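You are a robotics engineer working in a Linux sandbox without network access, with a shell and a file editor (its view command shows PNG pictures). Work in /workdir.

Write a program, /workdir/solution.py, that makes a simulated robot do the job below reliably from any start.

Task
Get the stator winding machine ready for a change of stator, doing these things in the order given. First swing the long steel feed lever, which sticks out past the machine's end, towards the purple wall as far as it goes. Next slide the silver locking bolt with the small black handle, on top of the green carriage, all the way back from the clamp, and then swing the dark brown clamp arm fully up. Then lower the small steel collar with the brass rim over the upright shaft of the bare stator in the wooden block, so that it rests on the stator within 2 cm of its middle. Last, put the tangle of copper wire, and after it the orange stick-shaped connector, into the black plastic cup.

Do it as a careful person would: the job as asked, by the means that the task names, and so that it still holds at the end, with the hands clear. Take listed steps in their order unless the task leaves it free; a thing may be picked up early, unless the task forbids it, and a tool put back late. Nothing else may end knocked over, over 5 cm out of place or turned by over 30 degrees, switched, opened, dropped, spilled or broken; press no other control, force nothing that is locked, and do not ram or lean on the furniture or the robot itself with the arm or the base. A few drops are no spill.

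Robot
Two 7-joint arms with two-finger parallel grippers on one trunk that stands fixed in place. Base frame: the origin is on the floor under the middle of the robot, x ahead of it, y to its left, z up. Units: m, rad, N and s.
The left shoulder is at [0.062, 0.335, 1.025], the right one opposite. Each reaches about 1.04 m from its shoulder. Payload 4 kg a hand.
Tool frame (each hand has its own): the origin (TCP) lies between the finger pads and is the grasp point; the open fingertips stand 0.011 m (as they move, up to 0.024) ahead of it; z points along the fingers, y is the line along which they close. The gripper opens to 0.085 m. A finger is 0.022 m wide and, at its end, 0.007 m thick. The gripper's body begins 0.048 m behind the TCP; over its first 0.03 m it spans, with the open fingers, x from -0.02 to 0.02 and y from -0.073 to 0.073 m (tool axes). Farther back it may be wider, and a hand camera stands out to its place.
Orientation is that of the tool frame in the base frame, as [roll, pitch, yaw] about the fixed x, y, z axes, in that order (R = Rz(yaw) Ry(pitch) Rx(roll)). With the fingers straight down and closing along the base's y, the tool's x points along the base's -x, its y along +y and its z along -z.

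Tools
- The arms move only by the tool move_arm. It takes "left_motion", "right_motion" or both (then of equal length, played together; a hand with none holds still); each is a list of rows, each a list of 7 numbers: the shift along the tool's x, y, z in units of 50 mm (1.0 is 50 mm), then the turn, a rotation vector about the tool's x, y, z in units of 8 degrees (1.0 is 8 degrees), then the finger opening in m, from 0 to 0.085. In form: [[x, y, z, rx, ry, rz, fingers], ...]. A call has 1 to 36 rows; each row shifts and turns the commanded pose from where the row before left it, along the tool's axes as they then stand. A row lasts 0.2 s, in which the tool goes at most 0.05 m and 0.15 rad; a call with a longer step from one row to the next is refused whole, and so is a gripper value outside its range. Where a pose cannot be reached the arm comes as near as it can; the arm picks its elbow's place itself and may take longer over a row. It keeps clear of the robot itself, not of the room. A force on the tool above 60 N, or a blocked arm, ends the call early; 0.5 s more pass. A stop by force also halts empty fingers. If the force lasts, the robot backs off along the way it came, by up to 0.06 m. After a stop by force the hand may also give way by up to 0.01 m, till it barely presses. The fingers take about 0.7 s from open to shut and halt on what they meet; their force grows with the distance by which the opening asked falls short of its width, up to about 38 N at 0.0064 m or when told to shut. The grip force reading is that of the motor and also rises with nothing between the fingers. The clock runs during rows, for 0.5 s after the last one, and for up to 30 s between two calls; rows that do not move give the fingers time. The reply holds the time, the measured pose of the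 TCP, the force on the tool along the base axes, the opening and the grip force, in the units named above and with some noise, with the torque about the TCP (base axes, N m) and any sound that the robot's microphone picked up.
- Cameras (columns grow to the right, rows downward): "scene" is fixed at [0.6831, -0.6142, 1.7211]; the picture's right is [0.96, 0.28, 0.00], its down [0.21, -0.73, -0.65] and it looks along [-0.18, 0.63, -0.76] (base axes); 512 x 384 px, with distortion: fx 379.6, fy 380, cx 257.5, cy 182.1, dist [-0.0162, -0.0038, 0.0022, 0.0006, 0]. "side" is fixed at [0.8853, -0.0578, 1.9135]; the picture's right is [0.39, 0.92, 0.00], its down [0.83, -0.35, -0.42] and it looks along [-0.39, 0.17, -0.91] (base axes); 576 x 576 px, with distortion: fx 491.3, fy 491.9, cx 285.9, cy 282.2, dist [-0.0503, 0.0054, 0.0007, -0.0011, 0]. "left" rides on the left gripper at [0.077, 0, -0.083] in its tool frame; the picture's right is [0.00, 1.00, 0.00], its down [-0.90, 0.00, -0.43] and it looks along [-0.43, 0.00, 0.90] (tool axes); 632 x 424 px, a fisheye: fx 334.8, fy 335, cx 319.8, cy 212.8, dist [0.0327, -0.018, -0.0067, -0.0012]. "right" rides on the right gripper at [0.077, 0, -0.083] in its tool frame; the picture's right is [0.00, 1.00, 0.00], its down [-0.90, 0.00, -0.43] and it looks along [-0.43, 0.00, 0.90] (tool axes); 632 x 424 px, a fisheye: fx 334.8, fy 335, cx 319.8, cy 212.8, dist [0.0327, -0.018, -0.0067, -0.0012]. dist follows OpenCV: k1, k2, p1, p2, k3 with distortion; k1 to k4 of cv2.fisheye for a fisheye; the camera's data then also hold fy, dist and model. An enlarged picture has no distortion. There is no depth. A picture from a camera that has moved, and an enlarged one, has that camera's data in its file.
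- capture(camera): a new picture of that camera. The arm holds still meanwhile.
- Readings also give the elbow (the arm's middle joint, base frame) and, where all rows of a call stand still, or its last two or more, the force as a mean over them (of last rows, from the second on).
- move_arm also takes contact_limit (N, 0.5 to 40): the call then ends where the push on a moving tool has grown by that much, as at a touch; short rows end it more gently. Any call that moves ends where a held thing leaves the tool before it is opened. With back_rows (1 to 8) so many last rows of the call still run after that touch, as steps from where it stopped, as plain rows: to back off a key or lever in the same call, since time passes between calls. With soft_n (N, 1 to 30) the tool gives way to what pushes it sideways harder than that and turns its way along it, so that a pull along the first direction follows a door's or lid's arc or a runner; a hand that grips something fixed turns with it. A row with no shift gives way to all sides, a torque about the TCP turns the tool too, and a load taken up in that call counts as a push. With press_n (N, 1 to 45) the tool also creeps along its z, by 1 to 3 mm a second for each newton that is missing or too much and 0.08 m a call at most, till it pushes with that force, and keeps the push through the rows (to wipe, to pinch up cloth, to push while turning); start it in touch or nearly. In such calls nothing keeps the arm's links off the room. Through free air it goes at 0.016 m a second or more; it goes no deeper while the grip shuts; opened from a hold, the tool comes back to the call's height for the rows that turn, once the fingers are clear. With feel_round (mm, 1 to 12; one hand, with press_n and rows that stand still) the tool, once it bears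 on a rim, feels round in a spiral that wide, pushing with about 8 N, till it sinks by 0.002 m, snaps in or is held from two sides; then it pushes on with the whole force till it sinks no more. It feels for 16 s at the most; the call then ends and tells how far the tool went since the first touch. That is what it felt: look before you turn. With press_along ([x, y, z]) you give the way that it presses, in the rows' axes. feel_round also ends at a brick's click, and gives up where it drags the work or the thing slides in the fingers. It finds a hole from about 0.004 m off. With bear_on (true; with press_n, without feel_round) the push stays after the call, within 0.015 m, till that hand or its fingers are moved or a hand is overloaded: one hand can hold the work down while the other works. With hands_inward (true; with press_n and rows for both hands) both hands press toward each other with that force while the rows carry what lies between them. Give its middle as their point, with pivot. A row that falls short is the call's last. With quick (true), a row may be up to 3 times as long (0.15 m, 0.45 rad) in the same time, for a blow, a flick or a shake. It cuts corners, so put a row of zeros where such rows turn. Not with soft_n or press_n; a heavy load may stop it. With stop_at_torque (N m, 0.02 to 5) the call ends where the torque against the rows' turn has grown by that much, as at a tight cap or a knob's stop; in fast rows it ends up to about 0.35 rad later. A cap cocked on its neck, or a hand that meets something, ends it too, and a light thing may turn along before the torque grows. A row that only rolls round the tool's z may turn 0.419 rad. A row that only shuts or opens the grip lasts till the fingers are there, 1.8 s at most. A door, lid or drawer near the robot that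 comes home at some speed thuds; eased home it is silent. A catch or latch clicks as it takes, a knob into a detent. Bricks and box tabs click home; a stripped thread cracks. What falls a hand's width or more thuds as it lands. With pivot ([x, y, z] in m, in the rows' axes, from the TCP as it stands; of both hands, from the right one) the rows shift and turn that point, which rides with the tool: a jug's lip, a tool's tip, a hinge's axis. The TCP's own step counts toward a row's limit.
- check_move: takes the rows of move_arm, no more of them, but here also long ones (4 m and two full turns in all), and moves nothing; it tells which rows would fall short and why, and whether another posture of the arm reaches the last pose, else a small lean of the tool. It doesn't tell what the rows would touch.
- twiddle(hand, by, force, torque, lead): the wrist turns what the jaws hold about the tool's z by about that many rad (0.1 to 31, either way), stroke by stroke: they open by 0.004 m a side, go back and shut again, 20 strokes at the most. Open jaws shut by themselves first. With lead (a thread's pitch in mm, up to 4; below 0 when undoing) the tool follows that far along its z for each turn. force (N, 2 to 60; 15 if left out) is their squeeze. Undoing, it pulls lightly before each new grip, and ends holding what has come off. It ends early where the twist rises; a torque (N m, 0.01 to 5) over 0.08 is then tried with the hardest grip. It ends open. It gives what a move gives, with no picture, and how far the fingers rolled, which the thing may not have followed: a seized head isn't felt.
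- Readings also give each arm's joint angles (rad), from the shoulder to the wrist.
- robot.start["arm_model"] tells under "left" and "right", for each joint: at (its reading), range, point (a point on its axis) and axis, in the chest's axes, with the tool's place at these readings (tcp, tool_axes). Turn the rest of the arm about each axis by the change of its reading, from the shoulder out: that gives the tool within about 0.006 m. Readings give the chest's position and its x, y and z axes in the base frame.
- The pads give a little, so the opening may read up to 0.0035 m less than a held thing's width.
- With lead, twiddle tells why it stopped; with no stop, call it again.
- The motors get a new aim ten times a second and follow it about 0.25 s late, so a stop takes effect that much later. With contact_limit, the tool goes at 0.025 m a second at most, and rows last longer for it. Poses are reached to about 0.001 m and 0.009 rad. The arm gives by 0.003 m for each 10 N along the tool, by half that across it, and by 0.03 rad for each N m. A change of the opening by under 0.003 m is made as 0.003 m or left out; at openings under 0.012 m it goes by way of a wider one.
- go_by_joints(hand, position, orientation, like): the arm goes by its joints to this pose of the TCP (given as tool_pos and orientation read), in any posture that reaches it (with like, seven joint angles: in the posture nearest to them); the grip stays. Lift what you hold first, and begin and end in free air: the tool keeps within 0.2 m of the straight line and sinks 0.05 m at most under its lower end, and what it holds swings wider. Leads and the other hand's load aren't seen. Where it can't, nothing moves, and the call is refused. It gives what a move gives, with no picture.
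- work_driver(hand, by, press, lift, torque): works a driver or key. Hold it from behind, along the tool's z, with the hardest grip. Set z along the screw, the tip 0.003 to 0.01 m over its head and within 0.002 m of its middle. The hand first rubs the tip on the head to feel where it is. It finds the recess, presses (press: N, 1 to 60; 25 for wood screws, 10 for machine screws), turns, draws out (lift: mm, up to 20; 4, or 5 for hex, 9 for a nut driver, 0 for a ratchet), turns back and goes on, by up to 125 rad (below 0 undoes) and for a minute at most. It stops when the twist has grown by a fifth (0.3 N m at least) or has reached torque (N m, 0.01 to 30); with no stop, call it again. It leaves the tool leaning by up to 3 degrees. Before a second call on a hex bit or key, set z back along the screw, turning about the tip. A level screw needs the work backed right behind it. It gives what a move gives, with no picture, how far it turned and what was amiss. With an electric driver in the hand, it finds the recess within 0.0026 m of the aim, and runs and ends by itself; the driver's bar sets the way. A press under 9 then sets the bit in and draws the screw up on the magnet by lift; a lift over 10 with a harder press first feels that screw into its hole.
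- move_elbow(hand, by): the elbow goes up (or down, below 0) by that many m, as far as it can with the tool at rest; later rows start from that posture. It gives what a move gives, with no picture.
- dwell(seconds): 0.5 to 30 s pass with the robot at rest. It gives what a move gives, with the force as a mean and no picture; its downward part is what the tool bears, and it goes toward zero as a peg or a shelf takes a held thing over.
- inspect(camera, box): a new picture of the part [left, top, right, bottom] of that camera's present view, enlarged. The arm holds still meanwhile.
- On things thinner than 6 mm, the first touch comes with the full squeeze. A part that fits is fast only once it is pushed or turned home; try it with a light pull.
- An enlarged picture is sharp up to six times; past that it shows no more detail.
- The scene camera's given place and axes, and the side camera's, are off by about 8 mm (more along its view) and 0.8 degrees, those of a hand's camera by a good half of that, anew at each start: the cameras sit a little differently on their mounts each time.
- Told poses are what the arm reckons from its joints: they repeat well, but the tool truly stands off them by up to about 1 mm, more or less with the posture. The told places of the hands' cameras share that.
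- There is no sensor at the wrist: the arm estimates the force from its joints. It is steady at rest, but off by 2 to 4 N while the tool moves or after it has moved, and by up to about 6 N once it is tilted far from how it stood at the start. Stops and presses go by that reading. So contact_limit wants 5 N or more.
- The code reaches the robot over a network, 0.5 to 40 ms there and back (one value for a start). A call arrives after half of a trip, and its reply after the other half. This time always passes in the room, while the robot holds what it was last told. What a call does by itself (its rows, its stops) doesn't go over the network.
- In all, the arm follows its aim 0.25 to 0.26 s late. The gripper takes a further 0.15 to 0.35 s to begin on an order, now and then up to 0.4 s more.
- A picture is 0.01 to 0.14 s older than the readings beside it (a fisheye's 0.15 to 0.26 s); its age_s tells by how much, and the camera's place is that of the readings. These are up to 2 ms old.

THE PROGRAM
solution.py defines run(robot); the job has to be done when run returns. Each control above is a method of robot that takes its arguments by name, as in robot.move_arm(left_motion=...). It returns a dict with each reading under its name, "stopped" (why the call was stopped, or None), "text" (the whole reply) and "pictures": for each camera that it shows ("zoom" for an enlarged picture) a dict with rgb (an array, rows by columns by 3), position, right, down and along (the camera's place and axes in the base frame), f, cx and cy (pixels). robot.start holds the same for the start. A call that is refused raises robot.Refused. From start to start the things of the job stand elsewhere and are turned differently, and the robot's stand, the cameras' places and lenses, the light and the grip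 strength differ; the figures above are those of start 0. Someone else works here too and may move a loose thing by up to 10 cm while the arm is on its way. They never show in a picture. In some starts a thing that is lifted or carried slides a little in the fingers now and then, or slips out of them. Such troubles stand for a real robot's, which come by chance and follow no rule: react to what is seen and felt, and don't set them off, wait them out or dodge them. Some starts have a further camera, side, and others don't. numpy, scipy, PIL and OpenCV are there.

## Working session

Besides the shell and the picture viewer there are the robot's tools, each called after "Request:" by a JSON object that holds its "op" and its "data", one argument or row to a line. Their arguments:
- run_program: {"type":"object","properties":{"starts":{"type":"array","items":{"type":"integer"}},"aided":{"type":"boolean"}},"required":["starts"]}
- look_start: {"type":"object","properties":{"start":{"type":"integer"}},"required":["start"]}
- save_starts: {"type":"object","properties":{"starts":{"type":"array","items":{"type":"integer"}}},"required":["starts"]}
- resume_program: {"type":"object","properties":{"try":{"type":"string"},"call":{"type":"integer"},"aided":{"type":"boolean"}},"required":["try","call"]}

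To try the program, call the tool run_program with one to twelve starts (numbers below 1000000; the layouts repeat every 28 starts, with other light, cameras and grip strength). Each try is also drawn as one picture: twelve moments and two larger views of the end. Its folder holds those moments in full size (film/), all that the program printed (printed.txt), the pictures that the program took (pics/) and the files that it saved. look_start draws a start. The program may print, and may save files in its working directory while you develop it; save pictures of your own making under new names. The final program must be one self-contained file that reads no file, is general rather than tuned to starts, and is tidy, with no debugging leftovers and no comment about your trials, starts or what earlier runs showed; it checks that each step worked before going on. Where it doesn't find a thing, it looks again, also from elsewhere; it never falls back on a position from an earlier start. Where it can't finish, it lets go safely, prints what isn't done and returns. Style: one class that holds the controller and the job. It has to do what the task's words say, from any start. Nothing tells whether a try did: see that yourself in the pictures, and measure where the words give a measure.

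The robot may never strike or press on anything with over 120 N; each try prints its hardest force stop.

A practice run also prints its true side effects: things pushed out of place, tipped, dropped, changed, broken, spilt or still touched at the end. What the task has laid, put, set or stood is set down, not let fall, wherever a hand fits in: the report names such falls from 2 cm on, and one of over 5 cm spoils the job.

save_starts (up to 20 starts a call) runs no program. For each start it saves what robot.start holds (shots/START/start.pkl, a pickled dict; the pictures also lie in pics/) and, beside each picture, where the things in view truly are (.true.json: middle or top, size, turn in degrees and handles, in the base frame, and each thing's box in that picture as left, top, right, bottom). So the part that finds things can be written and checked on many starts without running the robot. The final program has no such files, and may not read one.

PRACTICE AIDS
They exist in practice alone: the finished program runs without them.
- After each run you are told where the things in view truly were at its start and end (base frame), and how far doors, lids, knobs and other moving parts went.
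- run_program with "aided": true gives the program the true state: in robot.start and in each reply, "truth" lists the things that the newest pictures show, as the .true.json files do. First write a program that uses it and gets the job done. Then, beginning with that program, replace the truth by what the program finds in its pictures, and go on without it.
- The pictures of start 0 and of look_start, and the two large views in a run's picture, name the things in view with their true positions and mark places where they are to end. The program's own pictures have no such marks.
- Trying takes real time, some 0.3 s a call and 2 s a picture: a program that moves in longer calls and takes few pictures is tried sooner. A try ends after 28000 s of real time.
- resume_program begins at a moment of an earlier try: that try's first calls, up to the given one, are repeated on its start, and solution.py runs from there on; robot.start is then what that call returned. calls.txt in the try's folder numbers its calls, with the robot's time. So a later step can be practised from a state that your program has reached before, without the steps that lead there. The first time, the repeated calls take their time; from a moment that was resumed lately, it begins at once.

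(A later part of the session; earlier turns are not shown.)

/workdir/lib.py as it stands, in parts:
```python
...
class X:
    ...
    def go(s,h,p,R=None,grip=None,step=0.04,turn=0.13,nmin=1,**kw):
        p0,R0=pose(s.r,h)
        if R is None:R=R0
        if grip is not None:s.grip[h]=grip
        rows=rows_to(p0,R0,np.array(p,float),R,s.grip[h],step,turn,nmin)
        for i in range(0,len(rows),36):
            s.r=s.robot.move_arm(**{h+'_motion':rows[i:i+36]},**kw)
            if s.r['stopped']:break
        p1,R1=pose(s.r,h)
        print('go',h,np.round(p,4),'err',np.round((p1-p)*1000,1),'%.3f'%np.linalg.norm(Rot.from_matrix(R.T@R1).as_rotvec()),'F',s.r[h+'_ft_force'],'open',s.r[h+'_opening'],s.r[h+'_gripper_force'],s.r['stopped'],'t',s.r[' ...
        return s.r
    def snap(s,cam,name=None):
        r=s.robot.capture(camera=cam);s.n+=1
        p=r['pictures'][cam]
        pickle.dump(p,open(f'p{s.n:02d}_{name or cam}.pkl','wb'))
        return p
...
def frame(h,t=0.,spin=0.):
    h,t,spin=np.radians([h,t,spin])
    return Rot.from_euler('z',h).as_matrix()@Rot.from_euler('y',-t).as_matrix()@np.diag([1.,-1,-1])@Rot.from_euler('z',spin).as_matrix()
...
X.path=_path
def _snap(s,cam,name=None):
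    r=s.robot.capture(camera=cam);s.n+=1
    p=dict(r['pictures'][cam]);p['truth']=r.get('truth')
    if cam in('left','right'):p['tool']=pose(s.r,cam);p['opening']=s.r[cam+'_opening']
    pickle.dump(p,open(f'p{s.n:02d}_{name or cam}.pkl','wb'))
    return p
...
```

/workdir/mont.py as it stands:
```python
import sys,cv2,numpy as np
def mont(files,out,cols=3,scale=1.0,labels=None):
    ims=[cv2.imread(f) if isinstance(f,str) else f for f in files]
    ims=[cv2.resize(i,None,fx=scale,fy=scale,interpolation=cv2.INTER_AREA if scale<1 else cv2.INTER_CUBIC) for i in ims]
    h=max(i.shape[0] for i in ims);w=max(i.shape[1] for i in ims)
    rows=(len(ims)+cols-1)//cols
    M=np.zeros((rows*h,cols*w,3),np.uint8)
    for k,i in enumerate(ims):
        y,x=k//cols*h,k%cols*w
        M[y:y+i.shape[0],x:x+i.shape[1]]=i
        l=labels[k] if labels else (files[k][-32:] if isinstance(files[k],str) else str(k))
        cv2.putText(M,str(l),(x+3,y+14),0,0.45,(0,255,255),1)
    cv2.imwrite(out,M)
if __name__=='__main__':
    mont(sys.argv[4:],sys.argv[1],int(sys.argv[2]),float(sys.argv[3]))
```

View /workdir/v/a.png

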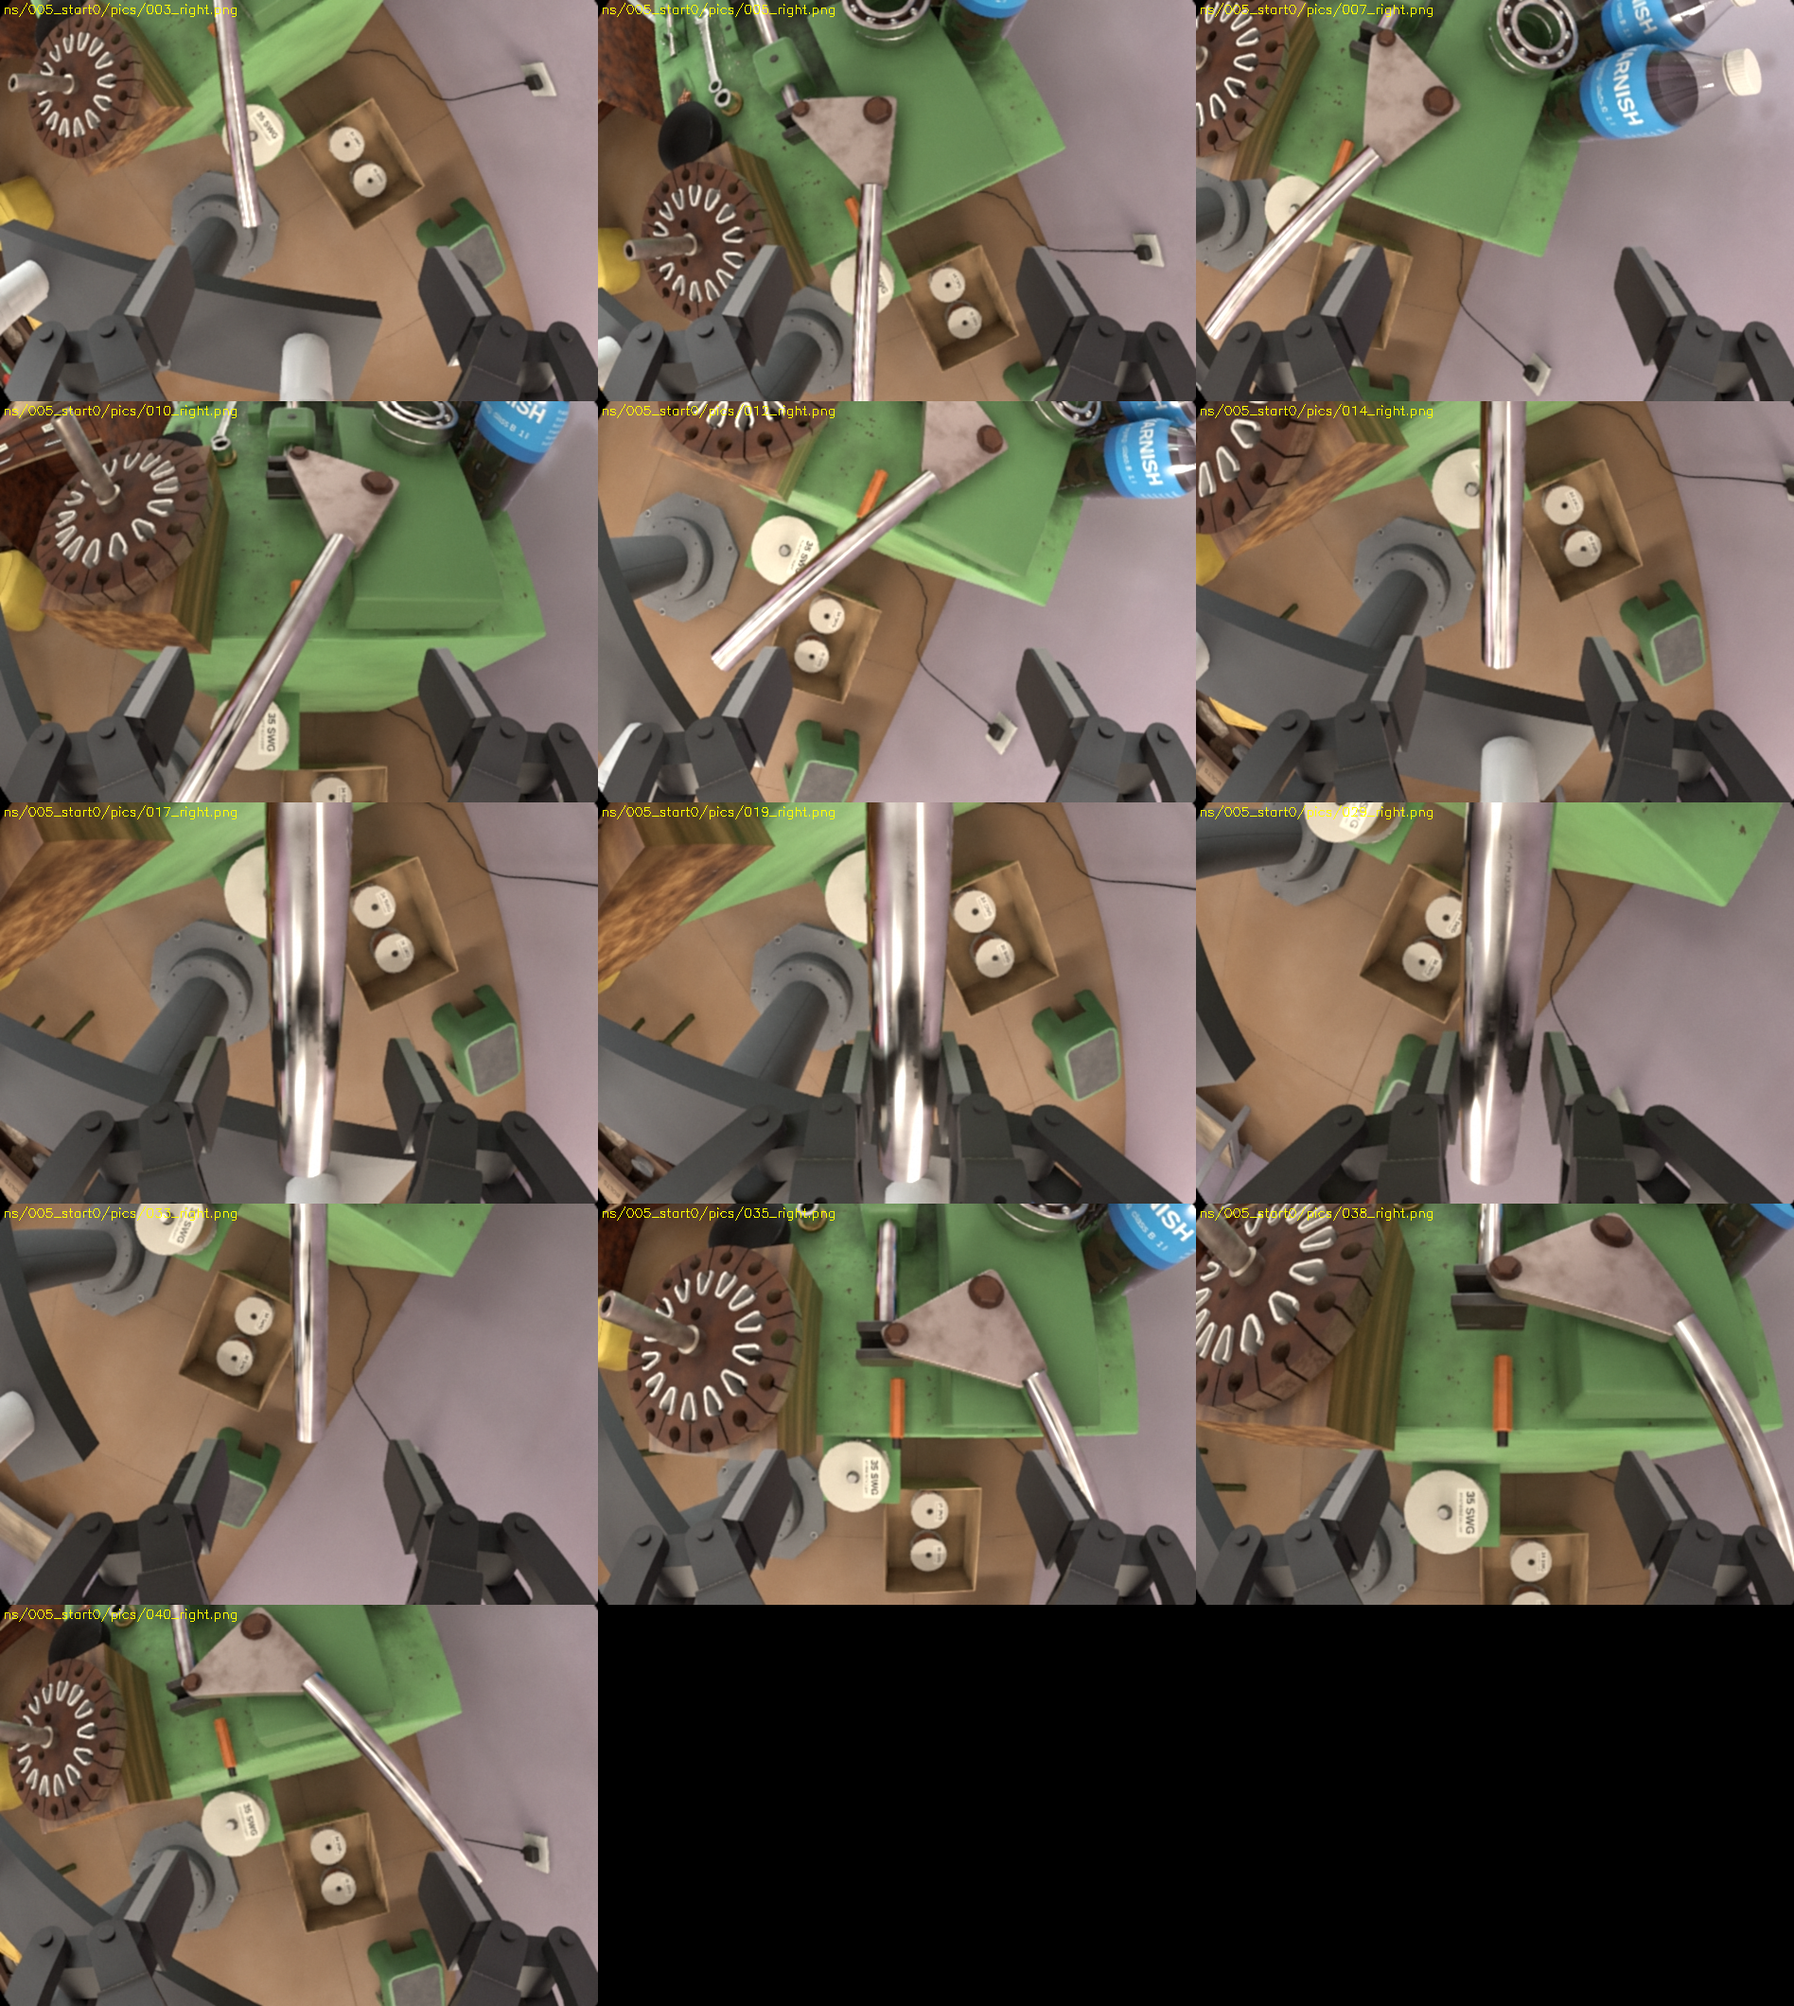

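View /workdir/v/b.png

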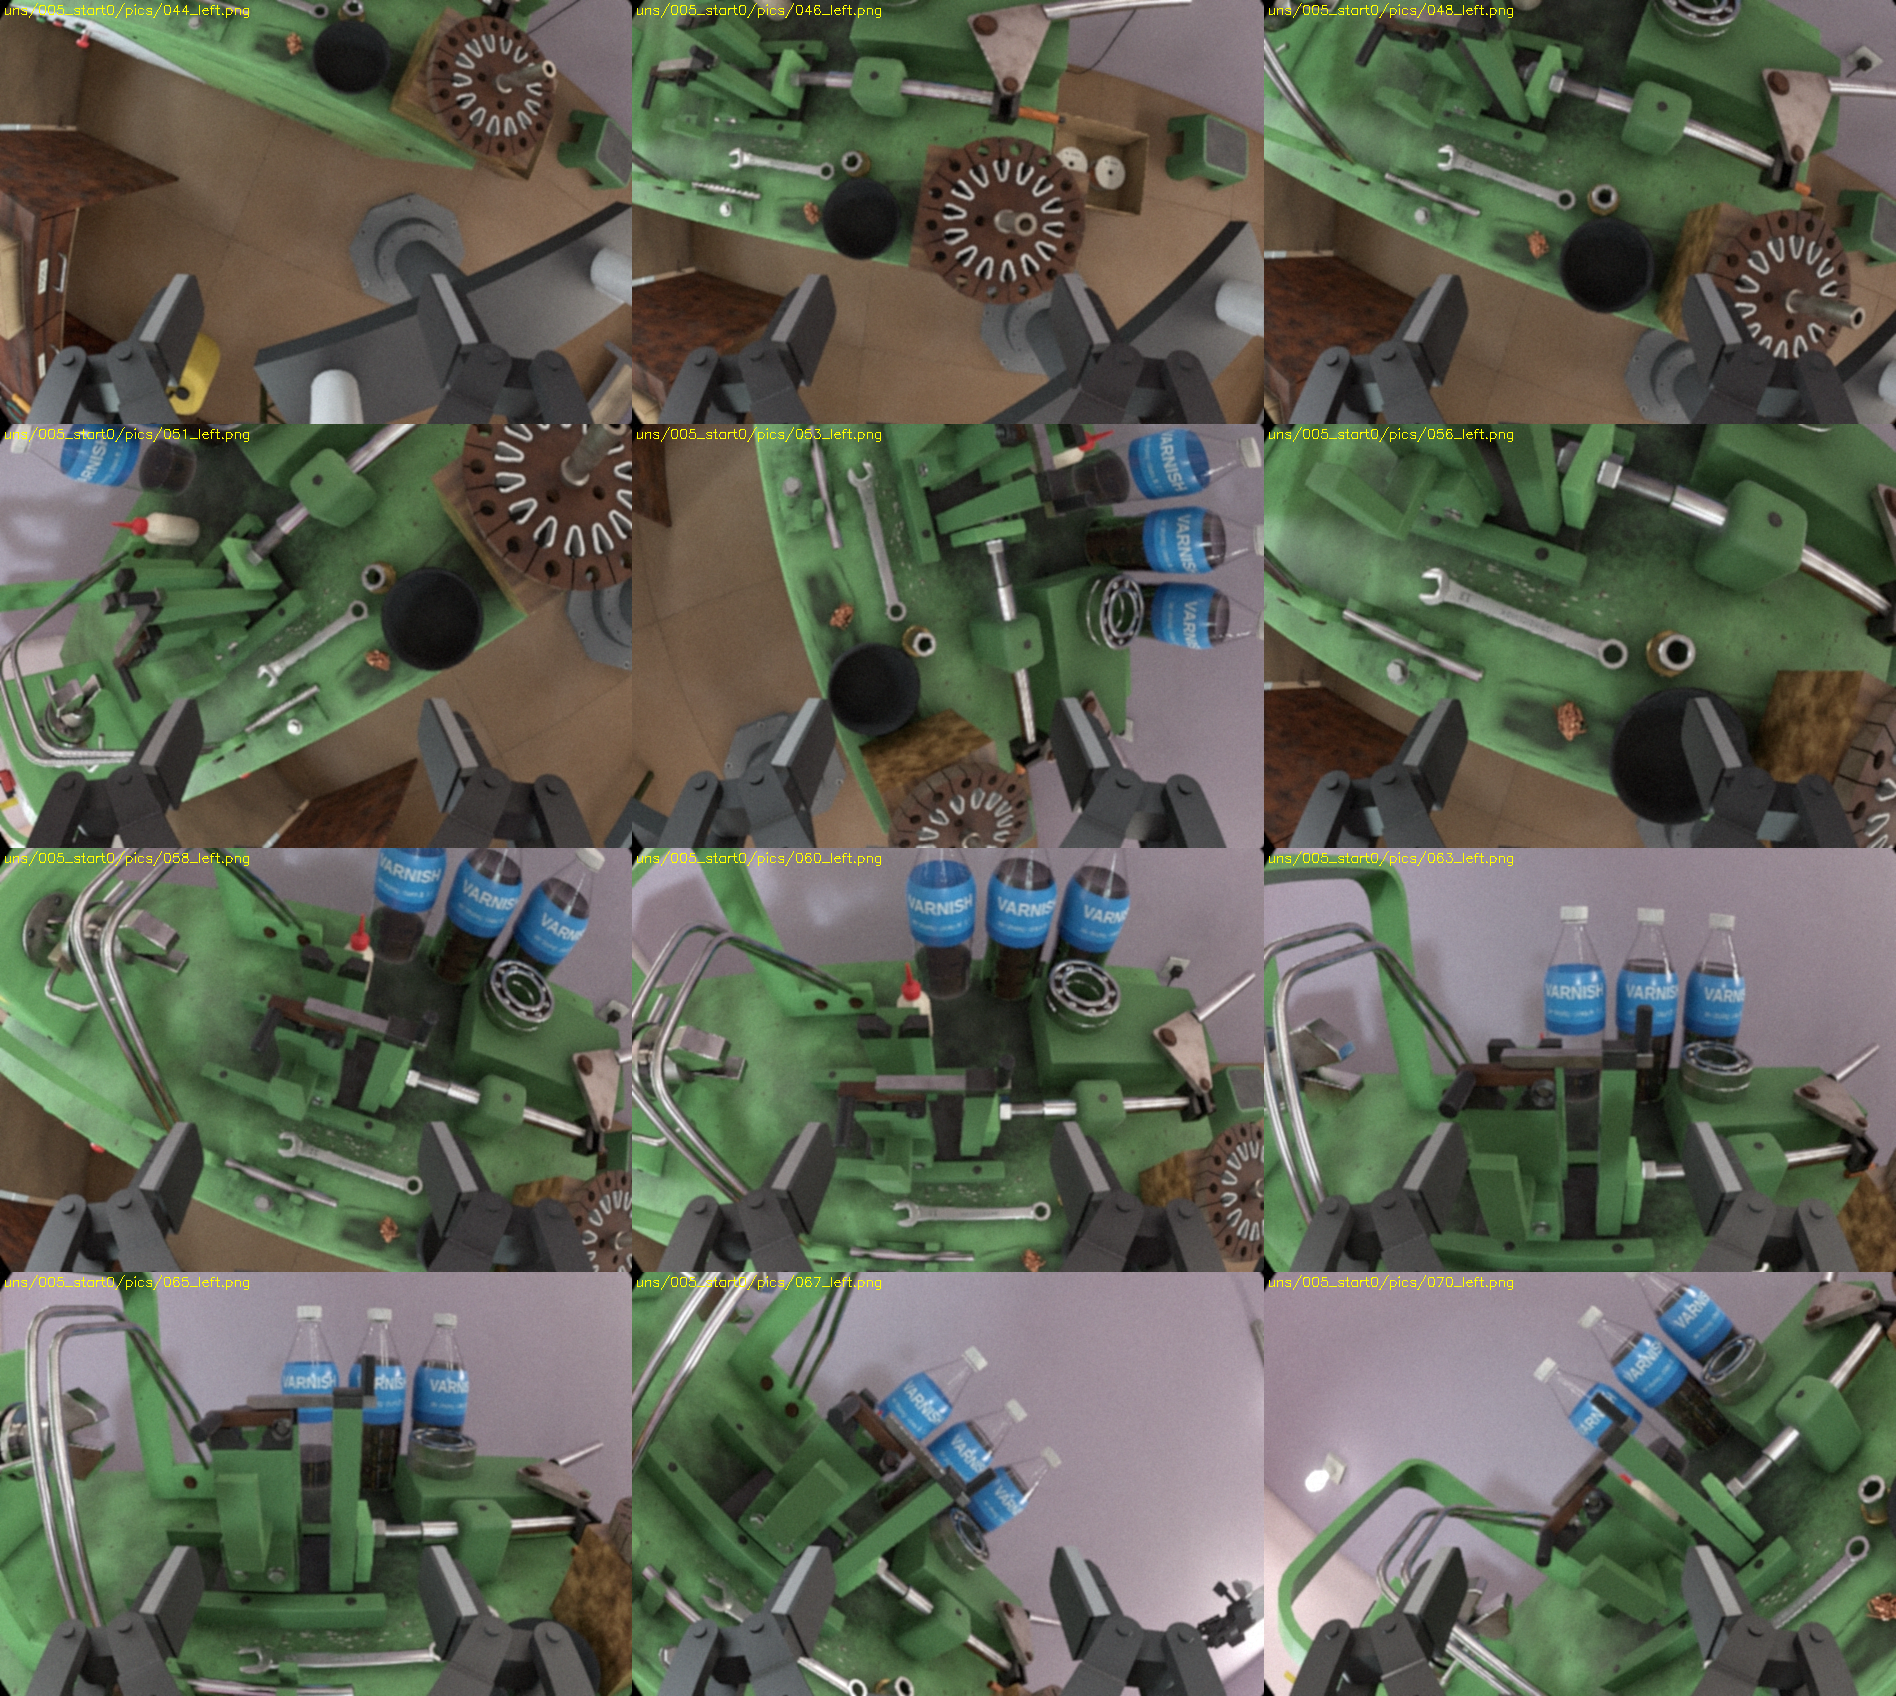

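```bash
cd /workdir; cat > cam.py <<'E'
import numpy as np,cv2,pickle,glob,itertools
from scipy.spatial.transform import Rotation as Rot
from scipy.optimize import least_squares
class View:
    def __init__(s,p,mount=None):
        s.p=p;s.rgb=p['rgb'];s.f=np.array([p['f'],p.get('fy',p['f'])]);s.c=np.array([p['cx'],p['cy']])
        s.model=p.get('model','pinhole');s.k=np.array(p.get('dist',[0]*5),float)
        s.R0=Rot.from_matrix(np.array([p['right'],p['down'],p['along']]).T).as_matrix();s.t0=np.array(p['position'])
        s.set(np.zeros(6) if mount is None else mount)
    def set(s,m):
        s.R=s.R0@Rot.from_rotvec(m[3:]).as_matrix();s.t=s.t0+s.R0@m[:3]
    def local(s,px):
        d=(np.asarray(px,float)-s.c)/s.f;r=np.linalg.norm(d,axis=-1,keepdims=True)+1e-12;k=s.k
        if s.model=='fisheye':
            th=r.copy()
            for _ in range(8):th=r/(1+k[0]*th**2+k[1]*th**4+k[2]*th**6+k[3]*th**8)
            return np.concatenate([d/r*np.sin(th),np.cos(th)],-1)
        u=d.copy()
        for _ in range(6):
            r2=(u**2).sum(-1,keepdims=True);u=d/(1+k[0]*r2+k[1]*r2**2)
        v=np.concatenate([u,np.ones_like(r)],-1);return v/np.linalg.norm(v,axis=-1,keepdims=True)
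    def ray(s,px):return s.local(px)@s.R.T
    def project(s,X):
        c=(np.asarray(X,float)-s.t)@s.R;k=s.k
        if s.model=='fisheye':
            r=np.linalg.norm(c[...,:2],axis=-1,keepdims=True)+1e-12;th=np.minimum(np.arctan2(r,c[...,2:]),1.3)
            return c[...,:2]/r*th*(1+k[0]*th**2+k[1]*th**4+k[2]*th**6+k[3]*th**8)*s.f+s.c
        u=c[...,:2]/c[...,2:];r2=(u**2).sum(-1,keepdims=True)
        return u*(1+k[0]*r2+k[1]*r2**2)*s.f+s.c
    def on(s,px,z):
        d=s.ray(px);return s.t+d*((z-s.t[2])/d[...,2:])
def tri(obs):
    A=np.zeros((3,3));b=np.zeros(3)
    for v,px in obs:
        d=v.ray(px);P=np.eye(3)-np.outer(d,d);A+=P;b+=P@v.t
    X=np.linalg.solve(A,b)
    return X,[float(np.round(np.linalg.norm(v.project(X)-px),1)) for v,px in obs]
sift=cv2.SIFT_create(1500,contrastThreshold=0.012)
def feats(v):
    g=cv2.cvtColor(v.rgb,cv2.COLOR_RGB2GRAY)
    k,d=sift.detectAndCompute(g,None)
    v.kp=np.array([p.pt for p in k])-0.25;v.sz=np.array([p.size for p in k]);v.des=np.sqrt(d/d.sum(1,keepdims=True));v.loc=v.local(v.kp)
def matches(a,b):
    S=a.des@b.des.T
    da,db=a.loc@a.R.T,b.loc@b.R.T;t=b.t-a.t
    n=np.cross(t,da);n/=np.linalg.norm(n,axis=1,keepdims=True)
    S[abs(n@db.T)>0.05]=0
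    j=S.argmax(1);i=np.arange(len(j));best=S[i,j];mut=S.argmax(0)[j]==i
    S[i,j]=0;sec=S.max(1)
    ok=mut&(best>0.88)&(np.sqrt(np.maximum(2-2*best,0))<0.8*np.sqrt(2-2*sec))&(a.sz<10)&(b.sz[j]<10)
    return i[ok],j[ok]
def calibrate(V,verbose=True):
    for v in V:
        if not hasattr(v,'kp'):feats(v)
    pairs=[]
    for (ia,a),(ib,b) in itertools.combinations(enumerate(V),2):
        if np.linalg.norm(a.t-b.t)<0.015:continue
        i,j=matches(a,b)
        if len(i)>=8:pairs.append((ia,ib,a.loc[i],b.loc[j]))
    if verbose:print('pairs',len(pairs),sum(len(p[2]) for p in pairs))
    def res(x,raw=False):
        P=[]
        for k,v in enumerate(V):
            e=x[6+6*k:12+6*k]
            P.append((v.R0@Rot.from_rotvec(x[3:6]+e[3:]).as_matrix(),v.t0+v.R0@(x[:3]+e[:3])))
        out=[]
        for ia,ib,la,lb in pairs:
            da,db=la@P[ia][0].T,lb@P[ib][0].T;t=P[ib][1]-P[ia][1]
            na,nb=np.cross(t,da),np.cross(t,db)
            out.append((na*db).sum(1)/np.sqrt((na**2).sum(1)+(nb**2).sum(1))*335)
        r=np.concatenate(out)
        if raw:return r
        r=np.sign(r)*np.sqrt(np.log1p((r/sc)**2))*sc/0.4
        return np.r_[r,x[:3]/0.004,x[3:6]/0.008,(x[6:].reshape(-1,6)/np.array([3e-4]*3+[8e-4]*3)).ravel()]
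    x=np.zeros(6+6*len(V))
    for sc in (4,1.5,0.6):
        sol=least_squares(res,x,x_scale=1e-3,max_nfev=15);x=sol.x
    r=res(x,True);C=np.linalg.inv(sol.jac.T@sol.jac)
    if verbose:print('mount',np.round(x[:6]*1000,2),'sd',np.round(np.sqrt(np.diag(C))[:6]*1000,2),'med',np.median(abs(r)),'inl',(abs(r)<1).mean(),'view dev',np.round(x[6:].reshape(-1,6).std(0)*1000,2))
    for k,v in enumerate(V):v.set(x[:6]+x[6+6*k:12+6*k])
    return x[:6]
def load(run,cam):
    return [View(pickle.load(open(f,'rb'))) for f in sorted(glob.glob(f'runs/{run}/p*_{cam}.pkl'))]
if __name__=='__main__':
    import time
    for cam in('left','right'):
        V=load('005_start0',cam);t=time.time()
        m=calibrate(V);print(time.time()-t)
        pickle.dump([(v.R,v.t) for v in V],open(f'cal_{cam}.pkl','wb'))
        for sub in (V[:5],V[-6:]):
            for v in sub:v.set(np.zeros(6))
            calibrate(sub)
E
python3 cam.py
```

```text
pairs 77 7194
mount [ 2.64 -0.39 -4.6   3.88  0.96  2.89] sd [0.16 0.15 0.23 0.42 0.36 0.49] med 0.5240319440696418 inl 0.6314984709480123 view dev [0.68 0.55 0.77 3.42 1.99 6.19]
33.98139715194702
pairs 10 1173
mount [ 3.73 -4.93  1.75 -0.7  -4.69  8.03] sd [0.3  0.94 1.61 0.79 1.07 1.69] med 0.7233498460170912 inl 0.5831202046035806 view dev [0.2  0.32 0.46 0.74 1.46 3.27]
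pairs 15 1688
mount [ 2.48 -0.06 -4.08  6.21  1.96 11.86] sd [0.25 0.31 0.74 0.69 0.69 0.87] med 0.515918493343636 inl 0.6451421800947867 view dev [0.75 0.69 0.46 4.02 1.81 5.24]
pairs 77 7738
mount [-0.45  4.08  6.48 -9.96  3.33 -1.21] sd [0.23 0.21 0.3  0.53 0.48 0.68] med 0.7001999508285444 inl 0.5684931506849316 view dev [0.94 0.64 0.69 6.73 2.93 3.07]
32.65314841270447
pairs 10 1515
mount [-0.54  6.06  5.21 -9.98 12.08  1.26] sd [0.37 0.38 0.58 0.9  0.94 1.3 ] med 0.48588675837273326 inl 0.6363036303630363 view dev [0.62 0.41 0.51 3.04 1.75 3.03]
pairs 15 1240
mount [ -4.02   0.05   5.03 -17.21  -3.25   3.6 ] sd [0.43 0.4  0.53 1.05 0.81 1.25] med 0.7997343584430998 inl 0.5508064516129032 view dev [0.41 0.56 0.3  6.37 2.08 2.27]
```

```bash
cd /workdir; cat > ortho.py <<'E'
from cam import *
c=np.sqrt(.5)
def MM(o):
    return lambda P:np.asarray(P,float)@np.array([[c,c,0],[-c,c,0],[0,0,1]])+np.array([o[0],o[1],0])
def Minv(o):
    return lambda P:(np.asarray(P,float)-np.array([o[0],o[1],0]))@np.array([[c,c,0],[-c,c,0],[0,0,1]]).T
def ortho(v,M,plane,val,ra,rb,res=0.0005,grid=0.01):
    """plane 'z': cols=u rows=-v ; plane 'v': cols=u rows=-z ; plane 'u': cols=v rows=-z"""
    a=np.arange(ra[0],ra[1],res);b=np.arange(rb[1],rb[0],-res);A,B=np.meshgrid(a,b);C=np.full_like(A,val)
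    P={'z':(A,B,C),'v':(A,C,B),'u':(C,A,B)}[plane]
    px=v.project(M(np.stack(P,-1))).astype(np.float32)
    im=cv2.remap(v.rgb[...,::-1].copy(),px[...,0],px[...,1],cv2.INTER_CUBIC)
    im=(255*(im/255.)**0.75).astype(np.uint8)
    if grid:
        for g in np.arange(np.ceil(ra[0]/grid),ra[1]/grid):
            x=int(round((g*grid-ra[0])/res))
            for h in np.arange(np.ceil(rb[0]/grid),rb[1]/grid):
                y=int(round((rb[1]-h*grid)/res));cv2.circle(im,(x,y),1 if (g%5 or h%5) else 2,(0,255,255) if (g%5 or h%5) else (0,0,255),-1)
                if g%5==0 and h%5==0:cv2.putText(im,'%d,%d'%(round(g*grid*1000),round(h*grid*1000)),(x+3,y-3),0,0.35,(255,255,255),1)
    return im
def cal(run,cam):
    V=load(run,cam)
    for v,(R,t) in zip(V,pickle.load(open(f'cal_{cam}.pkl','rb'))):v.R,v.t=R,t
    return V
E
python3 - <<'E'
from ortho import *
from mont import mont
V=cal('005_start0','left');M=MM([0.682,-0.1165])
ims=[ortho(V[8],M,'v',0.113,(0.19,0.39),(0.96,1.1),0.0003),ortho(V[9],M,'v',0.113,(0.19,0.39),(0.96,1.1),0.0003),ortho(V[7],M,'z',1.025,(0.19,0.39),(0.04,0.18),0.0003),ortho(V[6],M,'z',1.025,(0.19,0.39),(0.04,0.18),0.0003)]
mont(ims,'v/a.png',2)
E
```

```text
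(no output)
```

View /workdir/v/a.png

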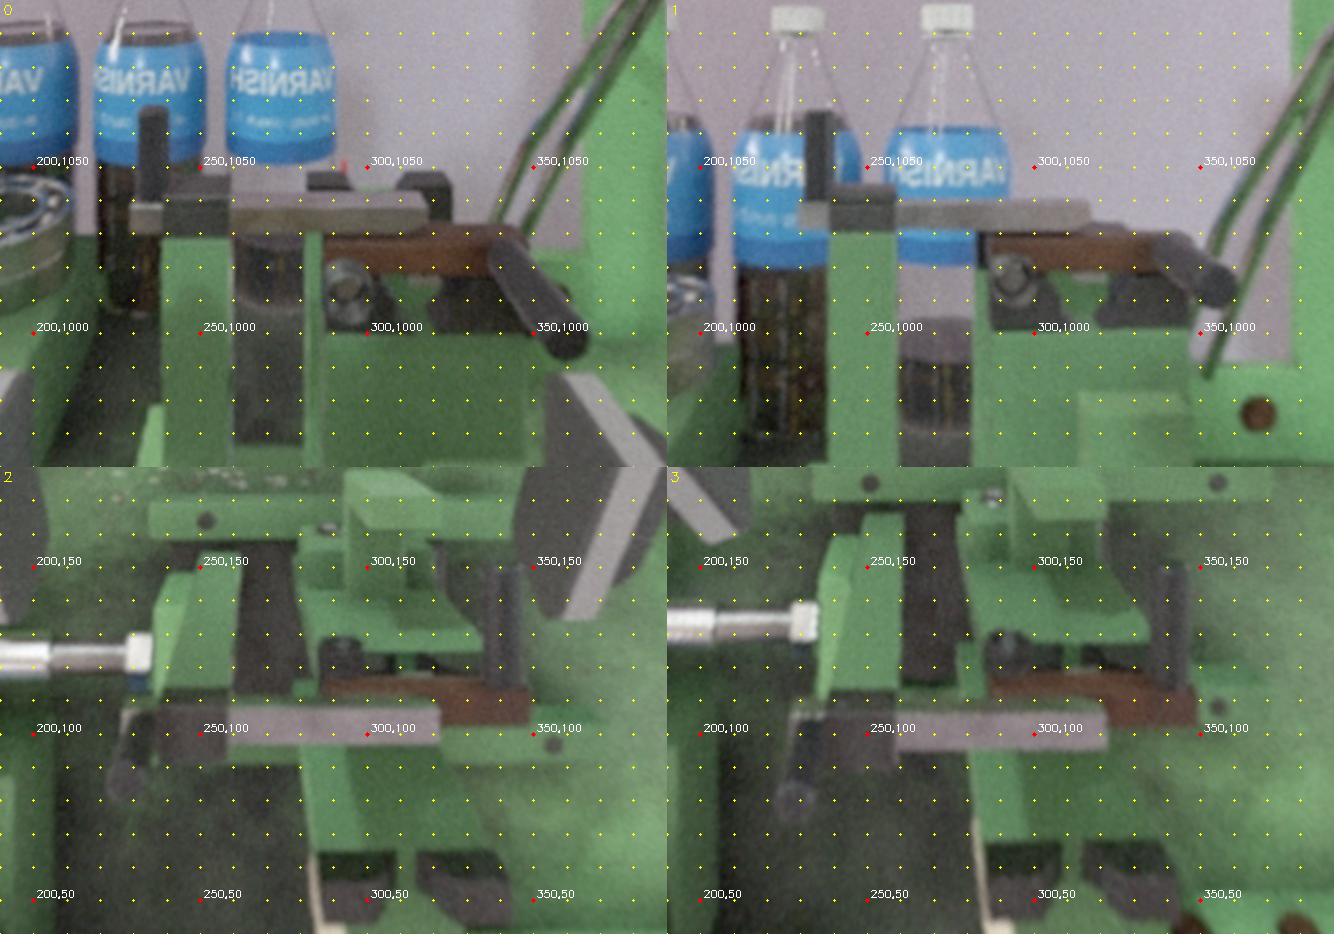

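```bash
cd /workdir; python3 - <<'E'
s=open('lib.py').read()
s=s.replace("def _snap(s,cam,name=None):\n","def _snap(s,cam,name=None):\n    if cam in('left','right'):s.r=s.robot.dwell(seconds=0.5)\n")
s=s.replace("s.r['stopped'],'t'","str(s.r['stopped'])[:40],s.r.get('heard'),'t'")
open('lib.py','w').write(s)
E
cat > e3.py <<'E'
def run(robot):
    x=X(robot)
    o=np.array([0.682,-0.1165,0]);c=np.sqrt(.5)
    M=lambda u,v,z:o+np.array([c*(u-v),c*(u+v),z])
    A=lambda a,r,z:M(r*np.cos(np.radians(a)),r*np.sin(np.radians(a)),z)
    x.path('right',[([0.38,-0.25,1.2],frame(-180)),([0.4,-0.25,1.18],frame(-270)),([0.45,-0.25,1.15],frame(10,10))])
    x.go('right',A(152,0.26,1.02),frame(17),grip=0.06)
    x.go('right',A(152,0.26,0.94),frame(17))
    x.go('right',A(152,0.26,0.94),frame(17),grip=0.03)
    x.path('right',[(A(a,0.26,0.94),frame(a-135)) for a in np.arange(156,201,4)])
    r=x.path('right',[(A(a,0.26,0.94),frame(a-135)) for a in np.arange(203,214,1)],contact_limit=15)
    x.go('right',A(207,0.26,0.94),frame(72),grip=0.06)
    x.go('right',A(207,0.26,1.05),frame(72))
    x.go('right',M(-0.12,0.06,1.05),frame(45,30),grip=0.085);x.snap('right')
    x.go('right',M(-0.15,0.066,0.97),frame(45,40));x.snap('right')
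    x.go('right',M(-0.10,0.066,1.02),frame(45,20));x.snap('right')
    x.go('right',M(-0.08,0.0,1.08),frame(45,30,-60));x.snap('right')
    x.go('right',M(-0.08,0.10,1.12),frame(30,25,60));x.snap('right')
    x.go('right',M(-0.02,0.06,1.10),frame(30,35,0));x.snap('right')
    x.go('right',M(-0.18,0.0,1.10),frame(30,30));x.snap('right')
    x.go('right',[0.4,-0.4,1.15],frame(0,10))
    x.path('left',[([0.36,0.25,1.2],frame(180)),([0.4,0.25,1.2],frame(270)),([0.45,0.22,1.18],frame(-20,15))])
    x.go('left',M(0.0,0.24,1.15),frame(-35,25));x.snap('left')
    x.go('left',M(-0.045,0.27,1.08),frame(-45,45));x.snap('left')
    x.go('left',M(0.13,0.24,1.10),frame(-25,30));x.snap('left')
    x.go('left',M(0.13,0.24,1.10),frame(-25,30,60));x.snap('left')
    x.go('left',M(0.16,0.24,1.10),frame(-25,30,-60));x.snap('left')
    x.go('left',M(0.18,0.22,0.98),frame(-25,30));x.snap('left')
    x.go('left',M(0.16,0.25,0.94),frame(-25,50));x.snap('left')
    x.go('left',M(0.27,0.22,1.12),frame(-25,50));x.snap('left')
    x.go('left',M(0.35,0.22,1.08),frame(-45,60));x.snap('left')
    x.go('left',M(0.25,0.18,1.10),frame(-45,55));x.snap('left')
    R=frame(-45,55)
    x.go('left',M(0.2335,0.15,1.095),R,grip=0.035)
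    x.go('left',M(0.2335,0.1185,1.073),R,contact_limit=8);x.snap('left')
    x.go('left',M(0.2335,0.1185,1.073),R,grip=0.018)
    for u in (0.22,0.205,0.19):x.go('left',M(u,0.1185,1.073),R,contact_limit=20)
    x.go('left',M(0.165,0.1185,1.073),R,step=0.004,contact_limit=12);x.snap('left')
    x.go('left',M(0.178,0.1185,1.073),R,grip=0.035)
    x.go('left',M(0.178,0.17,1.11),R);x.snap('left')
    x.go('left',M(0.339,0.19,1.08),R);x.snap('left')
    x.go('left',M(0.339,0.147,1.036),R,contact_limit=8);x.snap('left')
    x.go('left',M(0.339,0.147,1.036),R,grip=0.008);x.snap('left')
    C=lambda a:M(0.291+0.0485*np.cos(np.radians(a+8.3)),0.147,1.018+0.011+0.0485*np.sin(np.radians(a+8.3)))
    for a0 in (0,20,40,60,80):
        x.path('left',[(C(a),R) for a in np.arange(a0+5,a0+21,5)],contact_limit=25)
        x.snap('left')
    x.path('left',[(C(a),R) for a in np.arange(104,135,4)],contact_limit=12);x.snap('left')
    x.go('left',C(115),R,grip=0.035)
    x.go('left',C(115)+np.array([-c*0.05,c*0.05,0.04]),R);x.snap('left')
    x.snap('side');x.snap('scene')
E
cat lib.py e3.py > solution.py
```

```text
(no output)
```

Request:
{"op": "run_program", "data": {
  "starts": [0],
  "aided": true
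}}

```text
start 0: the program ran to its end; ended at 124 s after 109 calls; force stops 0; side effects: none; picture: runs/006_start0/film.png
truly, at the start (base frame, m): feed lever middle [0.565, -0.142, 0.932], turned to 56.0 degrees (shut 0.0, open 56.0); clamp locking bolt middle [0.841, 0.195, 1.04], slid to 0.055 (shut 0.0, open 0.055); shaft clamp middle [0.879, 0.243, 1.025], turned to -0.0 degrees (shut 0.0, open 115.0); shaft spacer collar middle [0.658, 0.092, 0.865], turned -45.0 degrees; bare stator middle [0.506, -0.003, 0.981], turned -45.0 degrees; copper wire wad middle [0.646, 0.177, 0.855], turned -175.0 degrees; canopy black top [0.594, 0.12, 0.854], turned -45.0 degrees; orange lead connector middle [0.573, -0.132, 0.856], turned -45.0 degrees; wooden stator stand middle [0.506, -0.003, 0.9], turned 45.0 degrees; fan canopy middle [0.594, 0.12, 0.87], turned -45.0 degrees
truly, at the end (base frame, m): feed lever middle [0.638, -0.228, 0.932], turned to 0.0 degrees (shut 0.0, open 56.0); clamp locking bolt middle [0.752, 0.107, 1.04], slid to 0.0 (shut 0.0, open 0.055); shaft clamp middle [0.829, 0.194, 1.025], turned to -0.0 degrees (shut 0.0, open 115.0); shaft spacer collar middle [0.658, 0.092, 0.865], turned -45.0 degrees; bare stator middle [0.506, -0.003, 0.981], turned -45.0 degrees; copper wire wad middle [0.646, 0.177, 0.855], turned -175.0 degrees; canopy black top [0.594, 0.12, 0.854], turned -45.0 degrees; orange lead connector middle [0.573, -0.132, 0.856], turned -45.0 degrees; stator slide middle [0.817, 0.127, 0.912], slid to 0.0 (shut 0.0, open 0.07); spanner middle [0.728, 0.184, 0.854], turned 45.0 degrees; fan canopy middle [0.594, 0.12, 0.87], turned -45.0 degrees; open ball bearing middle [0.799, -0.08, 0.948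], turned -25.0 degrees; machine oil bottle middle [0.947, 0.064, 0.917], turned -45.0 degrees; open ball bearing middle [0.799, -0.08, 0.928], turned -45.0 degrees; varnish bottle cap middle [0.995, -0.033, 1.113], turned -135.0 degrees; wooden stator stand middle [0.506, -0.003, 0.9], turned 45.0 degrees
truly, parts that move: feed lever turns from 0 (shut) to 56 (open) degrees: 56 at the start, -0 to 56 on the way, 0 at the end; clamp locking bolt slides from 0 (shut) to 55 (open) mm: 55 at the start, -0 to 55 on the way, 0 at the end; shaft clamp turns from 0 (shut) to 115 (open) degrees: -0 at the start, -0 to 1.5 on the way, -0 at the end; stator slide slides from 0 (shut) to 70 (open) mm: -0 at the start, -0 to -0 on the way, 0 at the end; winding flyer turns from 0 (shut) to 360 (open) degrees: 0 at the start, 0 to 0 on the way, 0 at the end
1 -0.2] 0.007 F [0.3, 2.2, 0.5] open 0.0187 0.3 None None t 89.2 q [-0.36, 0.663, -0.794, 1.477, -0.227, 0.344, 0.848] []
go left [0.7149 0.084  1.073 ] err [5.4 6.1 0.6] 0.014 F [9.5, 7.2, 1.4] open 0.0195 4.4 None click t 91.2 q [-0.347, 0.635, -0.796, 1.527, -0.234, 0.3, 0.833] []
go left [0.7241 0.0932 1.073 ] err [-6.  -5.8  0.4] 0.012 F [0.6, 3.0, 1.4] open 0.0347 0.0 None None t 93.5 q [-0.351, 0.646, -0.803, 1.506, -0.232, 0.337, 0.838] []
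go left [0.6877 0.1296 1.11  ] err [ 0.3 -0.7 -0.8] 0.008 F [0.2, 2.2, -0.6] open 0.0347 0.0 None None t 94.4 q [-0.527, 0.559, -0.911, 1.562, -0.272, 0.417, 0.878] []
go left [0.7874 0.2576 1.08  ] err [-0.3  1.6  0.5] 0.004 F [-1.7, 2.0, 1.3] open 0.0347 0.0 None None t 97.0 q [-0.606, 0.824, -0.878, 1.203, -0.19, 0.665, 1.04] []
go left [0.8178 0.2272 1.036 ] err [ 0.2 -1.  -0.1] 0.004 F [-0.5, 2.3, 1.0] open 0.0347 0.1 None None t 101.1 q [-0.499, 0.911, -0.831, 1.164, -0.164, 0.581, 1.033] []
go left [0.8178 0.2272 1.036 ] err [ 0.2 -0.1  0.3] 0.009 F [-0.4, 3.5, 2.0] open 0.0121 15.9 None None t 103.4 q [-0.496, 0.906, -0.824, 1.164, -0.166, 0.583, 1.019] []
path left [0.814  0.2234 1.052 ] err [  3.9   3.7 -14.2] 0.014 F [12.5, 2.8, -13.8] open 0.0121 22.6 None None t 105.8 q [-0.492, 0.904, -0.819, 1.15, -0.164, 0.604, 1.011]
path left [0.8066 0.216  1.0652] err [0.5 0.8 7.1] 0.018 F [-0.1, 3.1, 1.2] open 0.0086 0.0 stopped in row 2 (left hand): the held t None t 108.5 q [-0.501, 0.848, -0.841, 1.173, -0.175, 0.604, 1.002]
path left [0.7965 0.2059 1.0741] err [-0.3 -0.2 -0.4] 0.004 F [-0.4, 2.7, 1.4] open 0.0086 0.1 None None t 110.9 q [-0.49, 0.819, -0.831, 1.203, -0.178, 0.599, 0.97]
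path left [0.7848 0.1942 1.0775] err [ 0.1 -0.   0. ] 0.006 F [0.3, 2.4, 0.5] open 0.0086 0.0 None None t 113.3 q [-0.487, 0.785, -0.831, 1.257, -0.187, 0.56, 0.951]
path left [0.7731 0.1824 1.075 ] err [ 0.  -0.2 -0.4] 0.004 F [-0.8, 3.1, 1.4] open 0.0086 0.0 None None t 115.8 q [-0.497, 0.77, -0.852, 1.314, -0.197, 0.518, 0.956]
path left [0.7574 0.1668 1.06  ] err [-0.  -0.1  0.5] 0.005 F [-0.4, 2.8, 1.3] open 0.0086 0.0 None None t 119.0 q [-0.499, 0.759, -0.867, 1.405, -0.206, 0.436, 0.96]
go left [0.765  0.1744 1.0695] err [-0.3 -0.5 -0.1] 0.004 F [-0.9, 2.4, 1.8] open 0.0351 0.0 None None t 121.3 q [-0.489, 0.75, -0.846, 1.361, -0.199, 0.476, 0.944] []
go left [0.7296 0.2097 1.1095] err [-0.5 -0.   0.4] 0.005 F [0.4, 2.9, 0.7] open 0.0351 0.1 None None t 122.3 q [-0.635, 0.66, -0.925, 1.414, -0.237, 0.559, 0.969] []
```

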